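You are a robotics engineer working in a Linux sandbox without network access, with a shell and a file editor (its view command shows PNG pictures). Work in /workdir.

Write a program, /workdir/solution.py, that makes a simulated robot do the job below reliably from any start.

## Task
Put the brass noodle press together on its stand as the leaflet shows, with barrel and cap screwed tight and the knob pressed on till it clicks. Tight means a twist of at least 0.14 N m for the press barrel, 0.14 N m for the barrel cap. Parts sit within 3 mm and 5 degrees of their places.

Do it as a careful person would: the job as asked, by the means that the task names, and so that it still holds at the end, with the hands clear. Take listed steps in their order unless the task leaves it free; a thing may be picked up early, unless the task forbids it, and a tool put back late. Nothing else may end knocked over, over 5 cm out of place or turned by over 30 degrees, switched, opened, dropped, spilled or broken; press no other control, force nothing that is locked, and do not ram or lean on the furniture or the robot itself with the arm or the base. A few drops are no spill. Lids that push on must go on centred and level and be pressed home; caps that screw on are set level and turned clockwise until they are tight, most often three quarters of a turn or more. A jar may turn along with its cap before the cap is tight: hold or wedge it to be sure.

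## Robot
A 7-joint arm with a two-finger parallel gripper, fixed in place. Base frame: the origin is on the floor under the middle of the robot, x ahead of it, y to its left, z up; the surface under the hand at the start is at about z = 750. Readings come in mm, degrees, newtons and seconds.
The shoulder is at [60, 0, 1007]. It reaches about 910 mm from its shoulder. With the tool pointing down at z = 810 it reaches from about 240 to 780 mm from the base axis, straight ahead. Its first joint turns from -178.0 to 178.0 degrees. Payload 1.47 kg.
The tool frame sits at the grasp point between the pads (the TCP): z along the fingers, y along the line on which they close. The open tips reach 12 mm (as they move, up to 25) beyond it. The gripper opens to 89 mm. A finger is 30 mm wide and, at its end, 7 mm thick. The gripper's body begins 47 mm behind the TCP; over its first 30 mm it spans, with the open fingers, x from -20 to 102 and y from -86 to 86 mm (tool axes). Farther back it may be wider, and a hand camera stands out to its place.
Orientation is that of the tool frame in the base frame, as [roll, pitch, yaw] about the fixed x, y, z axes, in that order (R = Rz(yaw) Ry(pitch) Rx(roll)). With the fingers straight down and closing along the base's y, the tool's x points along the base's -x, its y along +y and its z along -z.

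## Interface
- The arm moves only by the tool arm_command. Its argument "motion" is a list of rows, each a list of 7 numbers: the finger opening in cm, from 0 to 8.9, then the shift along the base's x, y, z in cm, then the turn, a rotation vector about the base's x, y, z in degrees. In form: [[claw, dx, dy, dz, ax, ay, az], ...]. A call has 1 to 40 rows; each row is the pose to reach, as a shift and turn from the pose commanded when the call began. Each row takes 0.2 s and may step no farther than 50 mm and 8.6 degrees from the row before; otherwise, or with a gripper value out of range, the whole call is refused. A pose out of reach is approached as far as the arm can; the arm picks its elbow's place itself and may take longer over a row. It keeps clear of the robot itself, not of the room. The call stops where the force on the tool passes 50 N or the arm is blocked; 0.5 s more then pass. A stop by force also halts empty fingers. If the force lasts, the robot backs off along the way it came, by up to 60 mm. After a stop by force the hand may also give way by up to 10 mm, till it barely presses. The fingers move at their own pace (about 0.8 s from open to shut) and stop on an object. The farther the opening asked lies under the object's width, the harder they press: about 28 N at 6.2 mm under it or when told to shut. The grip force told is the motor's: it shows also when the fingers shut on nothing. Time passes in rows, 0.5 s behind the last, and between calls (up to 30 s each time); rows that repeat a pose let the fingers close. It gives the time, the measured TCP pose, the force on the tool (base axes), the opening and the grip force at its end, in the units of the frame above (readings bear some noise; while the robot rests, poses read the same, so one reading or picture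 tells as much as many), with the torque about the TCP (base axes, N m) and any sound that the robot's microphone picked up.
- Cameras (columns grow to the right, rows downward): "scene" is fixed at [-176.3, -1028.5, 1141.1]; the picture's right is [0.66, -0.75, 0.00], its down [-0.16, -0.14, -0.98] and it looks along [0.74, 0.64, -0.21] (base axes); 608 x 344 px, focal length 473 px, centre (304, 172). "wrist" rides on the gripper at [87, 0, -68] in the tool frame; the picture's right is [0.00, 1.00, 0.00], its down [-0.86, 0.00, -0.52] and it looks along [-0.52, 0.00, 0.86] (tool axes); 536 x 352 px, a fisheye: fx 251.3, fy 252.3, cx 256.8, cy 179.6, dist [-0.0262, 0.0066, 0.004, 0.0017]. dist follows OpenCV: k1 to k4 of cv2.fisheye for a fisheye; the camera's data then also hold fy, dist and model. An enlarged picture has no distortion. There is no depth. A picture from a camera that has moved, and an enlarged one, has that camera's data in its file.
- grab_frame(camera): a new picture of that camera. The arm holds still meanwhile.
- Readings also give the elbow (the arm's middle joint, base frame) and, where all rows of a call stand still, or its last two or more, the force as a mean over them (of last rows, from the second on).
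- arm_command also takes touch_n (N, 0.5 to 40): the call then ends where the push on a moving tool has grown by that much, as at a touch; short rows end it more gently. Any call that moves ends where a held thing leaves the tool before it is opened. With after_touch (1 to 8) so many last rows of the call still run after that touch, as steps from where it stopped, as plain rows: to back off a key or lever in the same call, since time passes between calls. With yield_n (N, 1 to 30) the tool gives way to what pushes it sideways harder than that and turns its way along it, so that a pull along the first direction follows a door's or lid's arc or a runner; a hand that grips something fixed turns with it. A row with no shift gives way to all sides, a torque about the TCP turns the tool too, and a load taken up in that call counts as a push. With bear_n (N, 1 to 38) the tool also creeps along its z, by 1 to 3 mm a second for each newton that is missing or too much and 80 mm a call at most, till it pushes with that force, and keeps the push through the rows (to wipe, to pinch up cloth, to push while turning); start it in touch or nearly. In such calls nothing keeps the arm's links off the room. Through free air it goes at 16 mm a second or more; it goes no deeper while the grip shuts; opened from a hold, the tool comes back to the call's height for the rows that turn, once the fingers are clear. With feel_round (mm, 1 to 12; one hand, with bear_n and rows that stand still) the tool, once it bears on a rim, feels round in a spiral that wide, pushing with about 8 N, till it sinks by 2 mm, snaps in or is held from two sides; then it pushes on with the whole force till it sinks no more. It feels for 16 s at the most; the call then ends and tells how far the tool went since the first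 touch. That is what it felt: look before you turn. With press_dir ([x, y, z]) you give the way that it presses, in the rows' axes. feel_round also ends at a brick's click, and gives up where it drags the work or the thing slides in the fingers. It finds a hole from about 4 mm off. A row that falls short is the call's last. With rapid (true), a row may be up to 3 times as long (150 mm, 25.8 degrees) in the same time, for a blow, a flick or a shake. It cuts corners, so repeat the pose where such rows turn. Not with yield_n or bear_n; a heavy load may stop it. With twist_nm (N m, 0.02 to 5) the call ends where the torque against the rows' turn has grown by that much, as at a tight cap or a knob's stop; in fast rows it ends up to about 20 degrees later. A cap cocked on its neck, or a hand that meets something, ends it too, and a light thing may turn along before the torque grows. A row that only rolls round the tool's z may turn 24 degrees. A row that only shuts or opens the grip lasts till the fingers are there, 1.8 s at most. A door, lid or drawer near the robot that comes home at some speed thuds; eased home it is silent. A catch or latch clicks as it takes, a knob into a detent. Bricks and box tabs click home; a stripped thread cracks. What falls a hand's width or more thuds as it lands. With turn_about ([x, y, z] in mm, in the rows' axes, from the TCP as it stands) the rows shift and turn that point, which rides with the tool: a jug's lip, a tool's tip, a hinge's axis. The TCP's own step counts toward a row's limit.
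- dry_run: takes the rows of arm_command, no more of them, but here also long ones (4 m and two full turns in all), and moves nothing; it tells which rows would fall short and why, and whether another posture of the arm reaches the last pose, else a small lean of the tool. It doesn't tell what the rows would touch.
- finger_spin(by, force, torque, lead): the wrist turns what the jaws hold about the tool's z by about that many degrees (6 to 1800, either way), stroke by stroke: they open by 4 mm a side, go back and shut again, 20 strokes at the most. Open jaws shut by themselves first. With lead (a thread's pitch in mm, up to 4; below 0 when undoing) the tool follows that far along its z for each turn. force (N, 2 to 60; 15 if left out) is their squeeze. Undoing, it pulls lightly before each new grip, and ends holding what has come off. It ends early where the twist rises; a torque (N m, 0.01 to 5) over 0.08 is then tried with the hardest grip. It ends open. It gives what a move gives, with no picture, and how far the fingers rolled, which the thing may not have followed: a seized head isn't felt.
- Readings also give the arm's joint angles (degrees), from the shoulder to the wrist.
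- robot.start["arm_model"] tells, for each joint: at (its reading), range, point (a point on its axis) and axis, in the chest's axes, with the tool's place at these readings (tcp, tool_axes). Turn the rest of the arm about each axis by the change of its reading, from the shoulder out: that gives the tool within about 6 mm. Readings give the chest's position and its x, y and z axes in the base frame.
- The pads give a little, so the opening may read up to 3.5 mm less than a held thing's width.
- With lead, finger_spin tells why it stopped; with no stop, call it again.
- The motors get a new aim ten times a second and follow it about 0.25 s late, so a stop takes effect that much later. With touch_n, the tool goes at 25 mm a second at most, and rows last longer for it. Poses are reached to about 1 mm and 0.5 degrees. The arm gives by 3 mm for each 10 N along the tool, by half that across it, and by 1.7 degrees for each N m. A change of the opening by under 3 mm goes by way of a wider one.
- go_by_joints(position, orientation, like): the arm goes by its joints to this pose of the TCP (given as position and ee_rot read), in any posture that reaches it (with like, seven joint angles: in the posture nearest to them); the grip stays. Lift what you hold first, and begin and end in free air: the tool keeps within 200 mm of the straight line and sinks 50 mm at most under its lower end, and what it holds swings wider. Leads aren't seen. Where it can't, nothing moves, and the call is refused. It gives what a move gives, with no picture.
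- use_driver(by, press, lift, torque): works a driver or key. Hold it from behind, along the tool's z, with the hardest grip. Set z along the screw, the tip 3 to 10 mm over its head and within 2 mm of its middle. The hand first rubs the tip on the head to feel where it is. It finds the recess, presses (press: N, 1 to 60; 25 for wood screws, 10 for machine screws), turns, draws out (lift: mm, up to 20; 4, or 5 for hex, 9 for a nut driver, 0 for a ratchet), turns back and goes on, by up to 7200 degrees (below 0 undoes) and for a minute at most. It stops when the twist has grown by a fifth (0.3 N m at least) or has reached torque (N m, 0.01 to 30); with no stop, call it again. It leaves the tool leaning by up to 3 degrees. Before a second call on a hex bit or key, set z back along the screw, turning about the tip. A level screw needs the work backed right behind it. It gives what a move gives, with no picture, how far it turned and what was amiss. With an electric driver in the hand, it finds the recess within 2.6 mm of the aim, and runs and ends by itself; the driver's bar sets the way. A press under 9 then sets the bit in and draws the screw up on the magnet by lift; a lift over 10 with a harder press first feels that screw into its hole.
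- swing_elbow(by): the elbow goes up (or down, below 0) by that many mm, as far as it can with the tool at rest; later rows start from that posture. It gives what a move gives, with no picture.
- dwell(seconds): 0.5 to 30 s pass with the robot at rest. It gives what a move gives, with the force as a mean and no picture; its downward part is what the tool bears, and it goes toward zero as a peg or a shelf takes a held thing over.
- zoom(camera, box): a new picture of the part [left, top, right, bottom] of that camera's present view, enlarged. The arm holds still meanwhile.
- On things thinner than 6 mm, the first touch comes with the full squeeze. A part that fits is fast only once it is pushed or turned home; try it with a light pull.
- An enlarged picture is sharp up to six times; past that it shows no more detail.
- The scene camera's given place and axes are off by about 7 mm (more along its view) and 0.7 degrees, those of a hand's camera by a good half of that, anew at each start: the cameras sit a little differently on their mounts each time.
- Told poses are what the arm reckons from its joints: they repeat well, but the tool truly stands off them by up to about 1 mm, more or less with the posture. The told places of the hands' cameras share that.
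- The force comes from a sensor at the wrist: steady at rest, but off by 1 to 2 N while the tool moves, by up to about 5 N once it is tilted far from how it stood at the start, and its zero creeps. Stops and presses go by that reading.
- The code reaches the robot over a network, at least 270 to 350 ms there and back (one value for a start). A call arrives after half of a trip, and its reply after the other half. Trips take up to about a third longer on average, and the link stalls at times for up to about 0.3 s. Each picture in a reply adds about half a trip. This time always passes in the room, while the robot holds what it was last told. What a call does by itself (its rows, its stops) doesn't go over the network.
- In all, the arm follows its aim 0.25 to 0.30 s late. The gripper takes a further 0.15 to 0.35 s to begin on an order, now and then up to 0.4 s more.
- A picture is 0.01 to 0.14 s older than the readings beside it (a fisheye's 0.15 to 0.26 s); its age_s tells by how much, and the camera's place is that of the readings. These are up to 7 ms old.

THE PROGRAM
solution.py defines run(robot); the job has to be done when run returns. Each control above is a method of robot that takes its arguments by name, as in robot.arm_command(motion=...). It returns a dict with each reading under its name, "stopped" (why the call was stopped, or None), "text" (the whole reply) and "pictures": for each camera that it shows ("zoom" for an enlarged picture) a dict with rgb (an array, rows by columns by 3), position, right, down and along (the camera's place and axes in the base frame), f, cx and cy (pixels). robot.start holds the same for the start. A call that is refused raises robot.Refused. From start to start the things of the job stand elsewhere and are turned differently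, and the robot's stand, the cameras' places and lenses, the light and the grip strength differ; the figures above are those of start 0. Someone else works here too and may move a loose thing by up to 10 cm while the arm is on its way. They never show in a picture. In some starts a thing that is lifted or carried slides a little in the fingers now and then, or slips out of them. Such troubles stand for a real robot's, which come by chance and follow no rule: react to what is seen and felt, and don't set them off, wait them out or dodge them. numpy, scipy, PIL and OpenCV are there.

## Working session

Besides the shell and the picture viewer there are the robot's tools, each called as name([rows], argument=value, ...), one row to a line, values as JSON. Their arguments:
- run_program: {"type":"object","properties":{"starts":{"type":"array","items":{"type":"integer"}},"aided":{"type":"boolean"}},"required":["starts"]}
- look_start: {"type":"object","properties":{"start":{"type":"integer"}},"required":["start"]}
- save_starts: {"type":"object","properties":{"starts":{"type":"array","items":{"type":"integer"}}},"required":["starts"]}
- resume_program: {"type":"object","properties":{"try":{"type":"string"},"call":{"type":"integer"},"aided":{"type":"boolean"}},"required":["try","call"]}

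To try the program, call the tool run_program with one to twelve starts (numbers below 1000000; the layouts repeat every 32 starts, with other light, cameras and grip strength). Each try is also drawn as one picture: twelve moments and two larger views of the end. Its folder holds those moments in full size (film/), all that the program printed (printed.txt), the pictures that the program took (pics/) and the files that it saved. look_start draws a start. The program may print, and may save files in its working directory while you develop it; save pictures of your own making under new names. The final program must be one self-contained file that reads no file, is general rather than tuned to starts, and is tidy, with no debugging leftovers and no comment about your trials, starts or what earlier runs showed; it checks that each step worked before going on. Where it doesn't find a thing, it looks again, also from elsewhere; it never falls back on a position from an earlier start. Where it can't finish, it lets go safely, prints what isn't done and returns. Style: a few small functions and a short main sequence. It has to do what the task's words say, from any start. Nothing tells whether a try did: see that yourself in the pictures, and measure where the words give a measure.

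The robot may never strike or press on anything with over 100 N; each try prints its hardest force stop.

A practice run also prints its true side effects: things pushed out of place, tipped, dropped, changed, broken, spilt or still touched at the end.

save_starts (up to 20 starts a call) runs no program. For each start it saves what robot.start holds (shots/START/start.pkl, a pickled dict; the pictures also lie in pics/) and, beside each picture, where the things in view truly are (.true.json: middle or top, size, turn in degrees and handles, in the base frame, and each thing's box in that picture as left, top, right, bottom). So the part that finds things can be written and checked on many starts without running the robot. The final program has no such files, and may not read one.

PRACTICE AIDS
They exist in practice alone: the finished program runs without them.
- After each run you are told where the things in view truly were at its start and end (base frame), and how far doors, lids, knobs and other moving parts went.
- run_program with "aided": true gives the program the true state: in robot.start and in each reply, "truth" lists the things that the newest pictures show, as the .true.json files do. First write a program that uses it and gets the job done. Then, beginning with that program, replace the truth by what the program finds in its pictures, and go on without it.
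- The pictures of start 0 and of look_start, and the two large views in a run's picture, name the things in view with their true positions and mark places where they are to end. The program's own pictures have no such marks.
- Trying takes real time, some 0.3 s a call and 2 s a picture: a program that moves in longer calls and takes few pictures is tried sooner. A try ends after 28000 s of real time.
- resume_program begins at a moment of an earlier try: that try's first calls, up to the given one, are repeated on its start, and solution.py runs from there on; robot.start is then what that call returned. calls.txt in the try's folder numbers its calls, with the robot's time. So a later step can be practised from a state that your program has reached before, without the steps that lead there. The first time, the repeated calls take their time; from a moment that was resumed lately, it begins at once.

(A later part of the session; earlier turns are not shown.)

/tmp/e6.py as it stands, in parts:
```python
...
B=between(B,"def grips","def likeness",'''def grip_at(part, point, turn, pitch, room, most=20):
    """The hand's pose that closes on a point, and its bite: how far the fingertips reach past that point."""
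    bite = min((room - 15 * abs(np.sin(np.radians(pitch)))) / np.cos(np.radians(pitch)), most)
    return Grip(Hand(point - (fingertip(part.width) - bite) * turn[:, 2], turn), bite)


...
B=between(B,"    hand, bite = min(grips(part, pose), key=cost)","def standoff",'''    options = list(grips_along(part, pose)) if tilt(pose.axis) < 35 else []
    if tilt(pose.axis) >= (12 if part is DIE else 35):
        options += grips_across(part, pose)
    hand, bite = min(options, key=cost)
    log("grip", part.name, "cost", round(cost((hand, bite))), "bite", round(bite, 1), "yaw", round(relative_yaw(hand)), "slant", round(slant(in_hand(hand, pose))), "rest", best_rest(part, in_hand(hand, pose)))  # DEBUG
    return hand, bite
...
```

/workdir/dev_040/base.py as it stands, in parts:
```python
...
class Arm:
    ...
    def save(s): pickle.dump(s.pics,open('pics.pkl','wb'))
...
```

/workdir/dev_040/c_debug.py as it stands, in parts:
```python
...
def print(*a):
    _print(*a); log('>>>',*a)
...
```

run_program(starts=[300,303,309,311,314,321,325,330,28,29,30,31])

```text
start 300: the program ran to its end; ended at 811 s after 249 calls; force stops 0; side effects: none; picture: runs/041_start300/film.png
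truly, at the start (base frame, mm): press stand middle [605.0, -271.0, 780.0], turned -156.0 degrees; noodle die middle [503.0, -40.0, 769.0], turned -90.0 degrees; plunger middle [538.0, 162.0, 817.0], turned 9.0 degrees; press barrel middle [461.0, -128.0, 802.0], turned 77.0 degrees; barrel cap middle [453.0, 161.0, 769.0], turned 126.0 degrees; wooden knob middle [623.0, 251.0, 768.0], turned -9.0 degrees; press board middle [558.0, 60.0, 758.0], turned -90.0 degrees
truly, at the end (base frame, mm): press stand middle [604.0, -270.0, 780.0], turned -160.0 degrees; plunger middle [605.0, -270.0, 872.0], turned -6.0 degrees; press barrel middle [604.0, -270.0, 845.0], turned 62.0 degrees; barrel cap middle [604.0, -270.0, 892.0], turned 85.0 degrees; wooden knob middle [605.0, -270.0, 935.0], turned -33.0 degrees; tumbler middle [730.0, -55.0, 796.0], turned -90.0 degrees; leaflet middle [879.0, -467.0, 883.0], turned -89.0 degrees; mug middle [865.0, -75.0, 797.0], turned 110.0 degrees
The press is put together.

start 303: the program ran to its end; ended at 749 s after 226 calls; force stops 0; side effects: none; picture: runs/041_start303/film.png
truly, at the start (base frame, mm): press stand middle [517.0, -333.0, 780.0], turned 71.0 degrees; noodle die middle [444.0, -140.0, 769.0], turned -88.0 degrees; plunger middle [558.0, 111.0, 817.0], turned -144.0 degrees; press barrel middle [529.0, -170.0, 805.0], turned -153.0 degrees; barrel cap middle [404.0, 6.0, 769.0], turned 160.0 degrees; wooden knob middle [517.0, 37.0, 775.0], turned 91.0 degrees; press board middle [496.0, -39.0, 758.0], turned -88.0 degrees; teaspoon middle [645.0, -20.0, 757.0], turned -84.0 degrees; tumbler middle [680.0, -155.0, 796.0], turned -90.0 degrees
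truly, at the end (base frame, mm): press stand middle [517.0, -332.0, 780.0], turned 69.0 degrees; plunger middle [517.0, -332.0, 872.0], turned 164.0 degrees; press barrel middle [517.0, -332.0, 845.0], turned -176.0 degrees; barrel cap middle [517.0, -332.0, 892.0], turned 118.0 degrees; wooden knob middle [517.0, -332.0, 935.0], turned 54.0 degrees; tumbler middle [680.0, -155.0, 796.0], turned -90.0 degrees; leaflet middle [787.0, -563.0, 883.0], turned -87.0 degrees; press board middle [496.0, -39.0, 758.0], turned -88.0 degrees; mug middle [815.0, -175.0, 797.0], turned 110.0 degrees
The press is put together.

start 309: the program ran to its end; ended at 1357 s after 443 calls; force stops 0; side effects: none; picture: runs/041_start309/film.png
truly, at the start (base frame, mm): press stand middle [653.0, -355.0, 780.0], turned 122.0 degrees; noodle die middle [584.0, 4.0, 769.0], turned -94.0 degrees; plunger middle [673.0, 51.0, 817.0], turned -27.0 degrees; press barrel middle [567.0, 195.0, 805.0], turned 165.0 degrees; barrel cap middle [685.0, 276.0, 766.0], turned 134.0 degrees; wooden knob middle [584.0, 95.0, 775.0], turned -104.0 degrees; press board middle [645.0, 101.0, 758.0], turned -94.0 degrees
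truly, at the end (base frame, mm): press stand middle [623.0, -335.0, 780.0], turned 119.0 degrees; plunger middle [623.0, -336.0, 872.0], turned 8.0 degrees; press barrel middle [623.0, -335.0, 845.0], turned -127.0 degrees; barrel cap middle [623.0, -335.0, 892.0], turned 127.0 degrees; wooden knob middle [623.0, -336.0, 935.0], turned 0.0 degrees; leaflet middle [946.0, -453.0, 883.0], turned -83.0 degrees
Setback: the barrel slipped out of the fingers.
Setback: the knob was not found.
The press is put together.

start 311: the program ran to its end; ended at 729 s after 225 calls; force stops 0; side effects: none; picture: runs/041_start311/film.png
truly, at the start (base frame, mm): press stand middle [580.0, -357.0, 780.0], turned 95.0 degrees; noodle die middle [503.0, -90.0, 769.0], turned -90.0 degrees; plunger middle [421.0, 31.0, 809.0], turned 171.0 degrees; press barrel middle [630.0, -119.0, 805.0], turned -70.0 degrees; barrel cap middle [469.0, -233.0, 761.0], turned -176.0 degrees; wooden knob middle [594.0, -27.0, 775.0], turned 86.0 degrees; press board middle [558.0, 10.0, 758.0], turned -90.0 degrees; teaspoon middle [695.0, 30.0, 757.0], turned -84.0 degrees; tumbler middle [730.0, -105.0, 796.0], turned -90.0 degrees; mug middle [865.0, -125.0, 797.0], turned 110.0 degrees
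truly, at the end (base frame, mm): press stand middle [580.0, -356.0, 780.0], turned 94.0 degrees; press barrel middle [580.0, -356.0, 845.0], turned -16.0 degrees; barrel cap middle [580.0, -356.0, 892.0], turned -179.0 degrees; wooden knob middle [581.0, -356.0, 935.0], turned 112.0 degrees; leaflet middle [883.0, -509.0, 883.0], turned -90.0 degrees; tumbler middle [730.0, -105.0, 796.0], turned -90.0 degrees
The press is put together.

start 314: the program ran to its end; ended at 1757 s after 601 calls; force stops 0; side effects: none; picture: runs/041_start314/film.png
truly, at the start (base frame, mm): press stand middle [569.0, -222.0, 780.0], turned -154.0 degrees; noodle die middle [553.0, 10.0, 769.0], turned -90.0 degrees; plunger middle [505.0, 226.0, 817.0], turned 48.0 degrees; press barrel middle [665.0, -40.0, 805.0], turned -103.0 degrees; barrel cap middle [625.0, 138.0, 769.0], turned 16.0 degrees; wooden knob middle [653.0, 343.0, 767.0], turned -24.0 degrees; press board middle [608.0, 110.0, 758.0], turned -90.0 degrees
truly, at the end (base frame, mm): press stand middle [569.0, -222.0, 780.0], turned -156.0 degrees; press barrel middle [569.0, -222.0, 845.0], turned -142.0 degrees; barrel cap middle [569.0, -222.0, 892.0], turned 55.0 degrees; wooden knob middle [570.0, -222.0, 935.0], turned -132.0 degrees; tumbler middle [780.0, -5.0, 796.0], turned -90.0 degrees; leaflet middle [895.0, -413.0, 883.0], turned -95.0 degrees
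Setback: the plunger slipped out of the fingers.
Setback: the plunger slipped out of the fingers.
Setback: the plunger slipped out of the fingers.
Setback: the knob slipped out of the fingers.
Setback: the knob slipped out of the fingers.
The press is put together.

start 321: the program ran to its end; ended at 803 s after 249 calls; force stops 0; side effects: none; picture: runs/041_start321/film.png
truly, at the start (base frame, mm): press stand middle [573.0, -392.0, 780.0], turned 23.0 degrees; noodle die middle [487.0, -139.0, 769.0], turned -89.0 degrees; plunger middle [552.0, 214.0, 763.0], turned 36.0 degrees; press barrel middle [572.0, -167.0, 805.0], turned 123.0 degrees; barrel cap middle [466.0, -60.0, 769.0], turned 46.0 degrees; wooden knob middle [556.0, -40.0, 775.0], turned -53.0 degrees
truly, at the end (base frame, mm): press stand middle [573.0, -392.0, 780.0], turned 22.0 degrees; plunger middle [572.0, -392.0, 872.0], turned 59.0 degrees; press barrel middle [573.0, -392.0, 845.0], turned 100.0 degrees; barrel cap middle [573.0, -392.0, 892.0], turned -20.0 degrees; wooden knob middle [572.0, -392.0, 935.0], turned -89.0 degrees; leaflet middle [809.0, -552.0, 883.0], turned -92.0 degrees; tumbler middle [730.0, -155.0, 796.0], turned -90.0 degrees
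The press is put together.

start 325: the program ran to its end; ended at 724 s after 229 calls; force stops 0; side effects: none; picture: runs/041_start325/film.png
truly, at the start (base frame, mm): press stand middle [571.0, -315.0, 780.0], turned -7.0 degrees; noodle die middle [553.0, -90.0, 769.0], turned -90.0 degrees; plunger middle [563.0, -189.0, 809.0], turned 90.0 degrees; press barrel middle [538.0, 166.0, 805.0], turned -30.0 degrees; barrel cap middle [526.0, 64.0, 769.0], turned -168.0 degrees; wooden knob middle [647.0, 125.0, 775.0], turned -99.0 degrees; press board middle [608.0, 10.0, 758.0], turned -90.0 degrees; tumbler middle [780.0, -105.0, 796.0], turned -90.0 degrees
truly, at the end (base frame, mm): press stand middle [571.0, -314.0, 780.0], turned -10.0 degrees; press barrel middle [571.0, -314.0, 845.0], turned -79.0 degrees; barrel cap middle [571.0, -314.0, 892.0], turned 145.0 degrees; wooden knob middle [572.0, -314.0, 935.0], turned 19.0 degrees; leaflet middle [878.0, -513.0, 883.0], turned -87.0 degrees; tumbler middle [780.0, -105.0, 796.0], turned -90.0 degrees
The press is put together.

start 330: the program ran to its end; ended at 1094 s after 352 calls; force stops 0; side effects: none; picture: runs/041_start330/film.png
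truly, at the start (base frame, mm): press stand middle [583.0, -292.0, 780.0], turned -30.0 degrees; noodle die middle [493.0, -46.0, 769.0], turned -91.0 degrees; plunger middle [562.0, -188.0, 770.0], turned -2.0 degrees; press barrel middle [471.0, 35.0, 805.0], turned -103.0 degrees; barrel cap middle [429.0, 120.0, 768.0], turned -86.0 degrees; wooden knob middle [464.0, -174.0, 767.0], turned 36.0 degrees
truly, at the end (base frame, mm): press stand middle [583.0, -292.0, 780.0], turned -30.0 degrees; press barrel middle [583.0, -292.0, 845.0], turned -136.0 degrees; barrel cap middle [583.0, -292.0, 892.0], turned -100.0 degrees; wooden knob middle [583.0, -292.0, 935.0], turned -58.0 degrees; leaflet middle [826.0, -455.0, 883.0], turned -85.0 degrees; tumbler middle [730.0, -55.0, 796.0], turned -90.0 degrees
Setback: the barrel slipped out of the fingers.
The press is put together.

start 28: the program ran to its end; ended at 928 s after 293 calls; force stops 0; side effects: none; picture: runs/041_start28/film.png
truly, at the start (base frame, mm): press stand middle [713.0, -273.0, 780.0], turned -12.0 degrees; noodle die middle [603.0, -90.0, 769.0], turned -90.0 degrees; plunger middle [699.0, 48.0, 817.0], turned 8.0 degrees; press barrel middle [554.0, 56.0, 805.0], turned 166.0 degrees; barrel cap middle [579.0, -166.0, 767.0], turned 99.0 degrees; wooden knob middle [661.0, 201.0, 768.0], turned -15.0 degrees
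truly, at the end (base frame, mm): press stand middle [653.0, -272.0, 780.0], turned -12.0 degrees; plunger middle [653.0, -272.0, 872.0], turned -17.0 degrees; press barrel middle [653.0, -272.0, 845.0], turned 141.0 degrees; barrel cap middle [653.0, -272.0, 892.0], turned 104.0 degrees; wooden knob middle [653.0, -272.0, 935.0], turned 121.0 degrees; tumbler middle [830.0, -105.0, 796.0], turned -90.0 degrees; press board middle [658.0, 10.0, 758.0], turned -90.0 degrees; leaflet middle [934.0, -500.0, 883.0], turned -93.0 degrees; teaspoon middle [795.0, 30.0, 757.0], turned -84.0 degrees
The press is put together.

start 29: the program ran to its end; ended at 1200 s after 412 calls; force stops 0; side effects: none; picture: runs/041_start29/film.png
truly, at the start (base frame, mm): press stand middle [632.0, -324.0, 780.0], turned -147.0 degrees; noodle die middle [602.0, -132.0, 769.0], turned -90.0 degrees; plunger middle [672.0, 32.0, 817.0], turned 105.0 degrees; press barrel middle [794.0, -320.0, 797.0], turned 109.0 degrees; barrel cap middle [559.0, -4.0, 769.0], turned 25.0 degrees; wooden knob middle [630.0, 107.0, 775.0], turned -9.0 degrees
truly, at the end (base frame, mm): press stand middle [632.0, -324.0, 780.0], turned -148.0 degrees; plunger middle [632.0, -325.0, 872.0], turned 105.0 degrees; press barrel middle [632.0, -324.0, 845.0], turned -148.0 degrees; barrel cap middle [632.0, -324.0, 892.0], turned -5.0 degrees; wooden knob middle [632.0, -325.0, 935.0], turned -34.0 degrees; tumbler middle [830.0, -155.0, 796.0], turned -90.0 degrees; press board middle [657.0, -31.0, 758.0], turned -90.0 degrees
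Setback: the die slipped out of the fingers.
Setback: the die slipped out of the fingers.
Setback: the knob slipped out of the fingers.
The press is put together.

start 30: the program ran to its end; ended at 1057 s after 336 calls; force stops 0; side effects: none; picture: runs/041_start30/film.png
truly, at the start (base frame, mm): press stand middle [674.0, -339.0, 780.0], turned 159.0 degrees; noodle die middle [603.0, -90.0, 769.0], turned -90.0 degrees; plunger middle [520.0, -58.0, 809.0], turned 77.0 degrees; press barrel middle [572.0, -176.0, 802.0], turned 63.0 degrees; barrel cap middle [722.0, 25.0, 769.0], turned -104.0 degrees; wooden knob middle [643.0, 215.0, 767.0], turned -116.0 degrees; press board middle [658.0, 10.0, 758.0], turned -90.0 degrees; teaspoon middle [795.0, 30.0, 757.0], turned -84.0 degrees; tumbler middle [830.0, -105.0, 796.0], turned -90.0 degrees
truly, at the end (base frame, mm): press stand middle [635.0, -314.0, 780.0], turned 158.0 degrees; plunger middle [635.0, -314.0, 872.0], turned 61.0 degrees; press barrel middle [635.0, -314.0, 845.0], turned 49.0 degrees; barrel cap middle [635.0, -314.0, 892.0], turned -49.0 degrees; wooden knob middle [635.0, -314.0, 935.0], turned -145.0 degrees; tumbler middle [830.0, -105.0, 796.0], turned -90.0 degrees; press board middle [658.0, 10.0, 758.0], turned -90.0 degrees
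Setback: the cap slipped out of the fingers.
The press is put together.

start 31: the program ran to its end; ended at 893 s after 276 calls; force stops 0; side effects: none; picture: runs/041_start31/film.png
truly, at the start (base frame, mm): press stand middle [682.0, -229.0, 780.0], turned -9.0 degrees; noodle die middle [553.0, -40.0, 769.0], turned -90.0 degrees; plunger middle [540.0, 206.0, 817.0], turned 142.0 degrees; press barrel middle [652.0, 240.0, 803.0], turned -177.0 degrees; barrel cap middle [670.0, -83.0, 769.0], turned -101.0 degrees; wooden knob middle [598.0, 27.0, 775.0], turned -150.0 degrees; press board middle [608.0, 60.0, 758.0], turned -90.0 degrees; tumbler middle [780.0, -55.0, 796.0], turned -90.0 degrees; teaspoon middle [745.0, 80.0, 757.0], turned -84.0 degrees
truly, at the end (base frame, mm): press stand middle [673.0, -228.0, 780.0], turned -11.0 degrees; plunger middle [674.0, -229.0, 872.0], turned 92.0 degrees; press barrel middle [673.0, -228.0, 845.0], turned 116.0 degrees; barrel cap middle [673.0, -228.0, 892.0], turned -32.0 degrees; wooden knob middle [674.0, -229.0, 935.0], turned -171.0 degrees; tumbler middle [780.0, -55.0, 796.0], turned -90.0 degrees; bread crumb middle [848.0, -203.0, 752.0], turned 60.0 degrees; bread crumb middle [860.0, -200.0, 752.0], turned -90.0 degrees; bread crumb middle [864.0, -213.0, 752.0], turned -40.0 degrees; bread crumb middle [867.0, -189.0, 752.0], turned 10.0 degrees; leaflet middle [900.0, -465.0, 883.0], turned -92.0 degrees; mug middle [915.0, -75.0, 797.0], turned 110.0 degrees; press board middle [608.0, 60.0, 758.0], turned -90.0 degrees; teaspoon middle [745.0, 80.0, 757.0], turned -84.0 degrees
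The press is put together.
```

```bash
cd /workdir && ls runs/041_start28 runs/041_start28/film && cat pic.py
```

```text
runs/041_start28:
calls.txt
film
film.png
pics
printed.txt
solution.py

runs/041_start28/film:
00_0s.png
01_25s.png
02_47s.png
03_76s.png
04_134s.png
05_176s.png
06_269s.png
07_339s.png
08_484s.png
09_608s.png
10_773s.png
11_928s.png
# python3 pic.py out cols size crop run:n,n,n ...
import sys,glob
from PIL import Image, ImageDraw
out,cols,size,crop=sys.argv[1],int(sys.argv[2]),int(sys.argv[3]),float(sys.argv[4]); ims=[]
for a in sys.argv[5:]:
    run,ns=a.split(':'); F=sorted(glob.glob(f'/workdir/runs/{run}/pics/*_zoom.png'),key=lambda f:int(f.split('/')[-1].split('_')[0]))
    for n in ns.split(','):
        im=Image.open(F[int(n)]).convert('RGB'); w=im.width; c=int(w*(1-crop)/2)
        im=im.crop((c,c,w-c,w-c)).resize((size,size),Image.LANCZOS); ImageDraw.Draw(im).text((3,3),f'{run} #{n}',fill=(0,255,0)); ims.append(im)
M=Image.new('RGB',(cols*size,-(-len(ims)//cols)*size))
for i,im in enumerate(ims): M.paste(im,(i%cols*size,i//cols*size))
M.save(out,quality=90)
```

View /workdir/runs/041_start28/film.png

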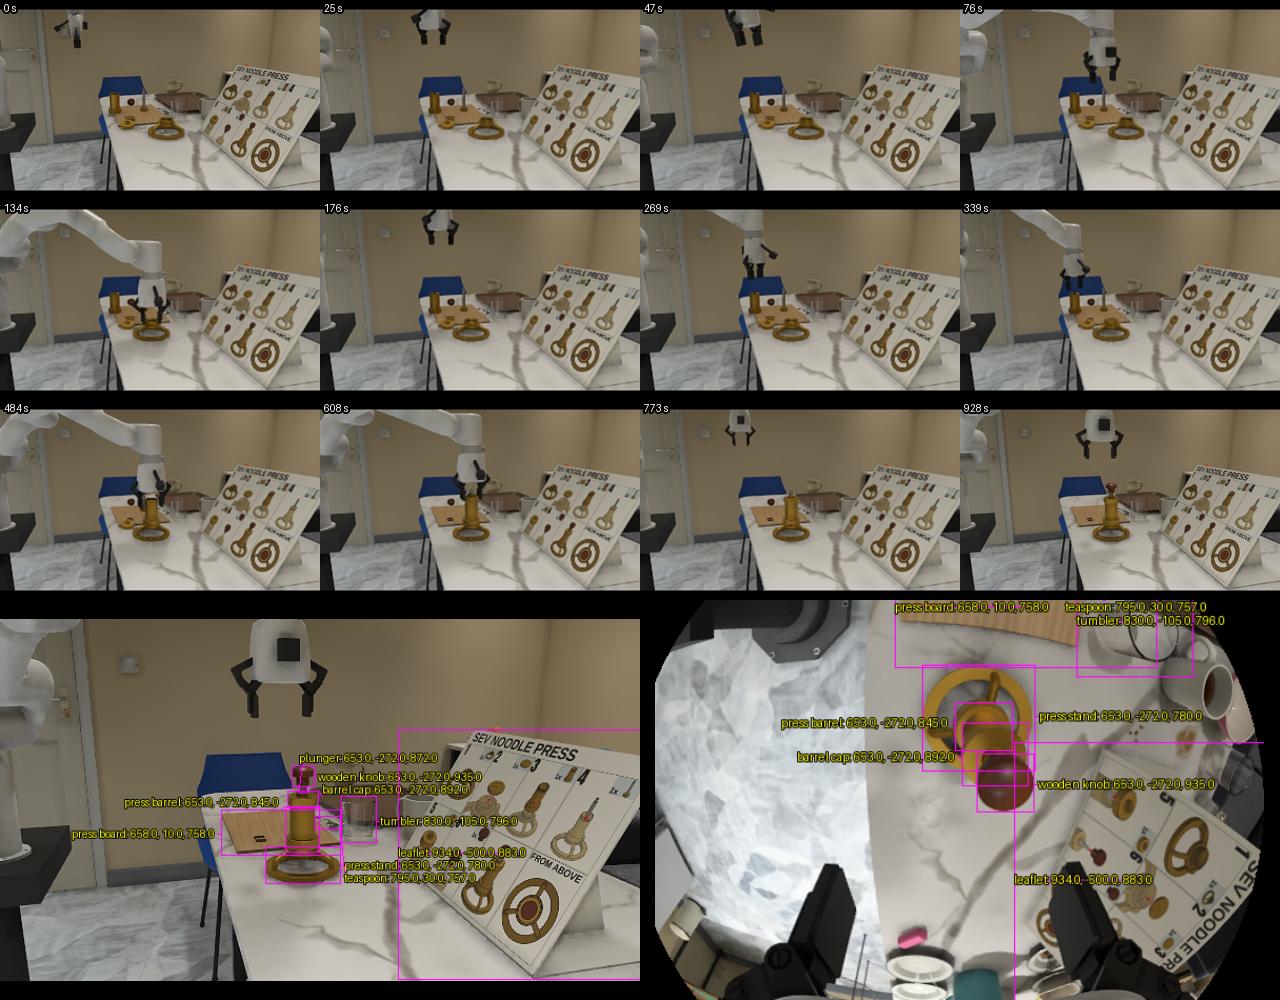

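```bash
cd /workdir && head -c 900 runs/041_start28/calls.txt; echo; grep -n -i -E "finger_spin|bear_n" runs/041_start28/calls.txt | cut -c1-260; ls runs/041_start28/pics | head -5; ls runs/041_start28/pics | wc -l; grep -c -i -E "snap|torque asked" runs/041_start*/calls.txt; cmp solution.py runs/041_start28/solution.py && echo same
```

```text
1 1.2 s arm_command
2 2.3 s arm_command
3 5.0 s arm_command
4 6.5 s go_by_joints
5 8.2 s arm_command
6 8.5 s zoom
7 13.4 s arm_command
8 13.7 s zoom
9 18.4 s arm_command
10 18.7 s zoom
11 21.4 s arm_command
12 23.2 s go_by_joints
13 24.9 s arm_command
14 25.2 s zoom
15 30.1 s arm_command
16 30.4 s zoom
17 35.1 s arm_command
18 35.4 s zoom
19 38.3 s arm_command
20 39.8 s go_by_joints
21 41.9 s arm_command
22 42.2 s zoom
23 47.2 s arm_command
24 47.5 s zoom
25 52.3 s arm_command
26 52.6 s zoom
27 54.5 s arm_command
28 56.0 s go_by_joints
29 60.3 s arm_command
30 60.6 s zoom
31 64.1 s arm_command
32 64.5 s zoom
33 67.9 s arm_command
34 68.2 s zoom
35 71.7 s arm_command
36 72.0 s zoom
37 75.6 s arm_command
38 76.0 s zoom
39 111.0 s arm_command
40 114.5 s arm_command
41 116.2 s go_by_joints
42 120.3 s arm_command
43 123.7 s arm_command
44 124.1 s zoom
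45 127.0 s arm_command
46 129.5 s arm_com
146:146 429.4 s finger_spin
148:148 483.9 s finger_spin
213:213 680.8 s finger_spin
215:215 732.7 s finger_spin
000_scene.json
000_scene.png
000_wrist.json
000_wrist.png
007_zoom.json
178
runs/041_start28/calls.txt:0
runs/041_start29/calls.txt:0
runs/041_start30/calls.txt:0
runs/041_start300/calls.txt:0
runs/041_start303/calls.txt:0
runs/041_start309/calls.txt:0
runs/041_start31/calls.txt:0
runs/041_start311/calls.txt:0
runs/041_start314/calls.txt:0
runs/041_start321/calls.txt:0
runs/041_start325/calls.txt:0
runs/041_start330/calls.txt:0
same
```

```bash
cd /workdir && python3 - <<'E'
import glob
from PIL import Image, ImageDraw
S=[300,303,309,311,314,321,325,330,28,29,30,31]
size=300
A=Image.new('RGB',(4*size,3*size)); B=Image.new('RGB',(4*size,3*size))
for i,s in enumerate(S):
    d=f'runs/041_start{s}'
    calls=[l.split() for l in open(d+'/calls.txt')]
    spins=[int(c[0]) for c in calls if c[3]=='finger_spin']
    F=sorted(glob.glob(d+'/pics/*_zoom.png'),key=lambda f:int(f.split('/')[-1].split('_')[0]))
    Z=[int(c[0]) for c in calls if c[3]=='zoom']
    k=sum(z<spins[0] for z in Z)
    print(s,len(F),len(Z),spins)
    for M,f in ((A,F[k-5]),(B,F[-2])):
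        im=Image.open(f).convert('RGB').resize((size,size),Image.LANCZOS)
        ImageDraw.Draw(im).text((3,3),str(s),fill=(0,255,0))
        M.paste(im,(i%4*size,i//4*size))
A.save('chk_die_041.jpg',quality=92);B.save('chk_end_041.jpg',quality=92)
E
```

```text
300 72 72 [99, 101, 170, 172]
303 68 68 [100, 102, 169, 171]
309 134 134 [239, 241, 309, 311]
311 68 68 [98, 100, 166, 168]
314 184 184 [96, 98, 100, 352, 354]
321 72 72 [98, 100, 190, 192]
325 68 68 [99, 101, 166, 168]
330 102 102 [150, 152, 258, 260]
28 87 87 [146, 148, 213, 215]
29 129 129 [232, 234, 236, 301, 303]
30 104 104 [146, 148, 150, 277, 279]
31 83 83 [147, 149, 216, 218, 220]
```

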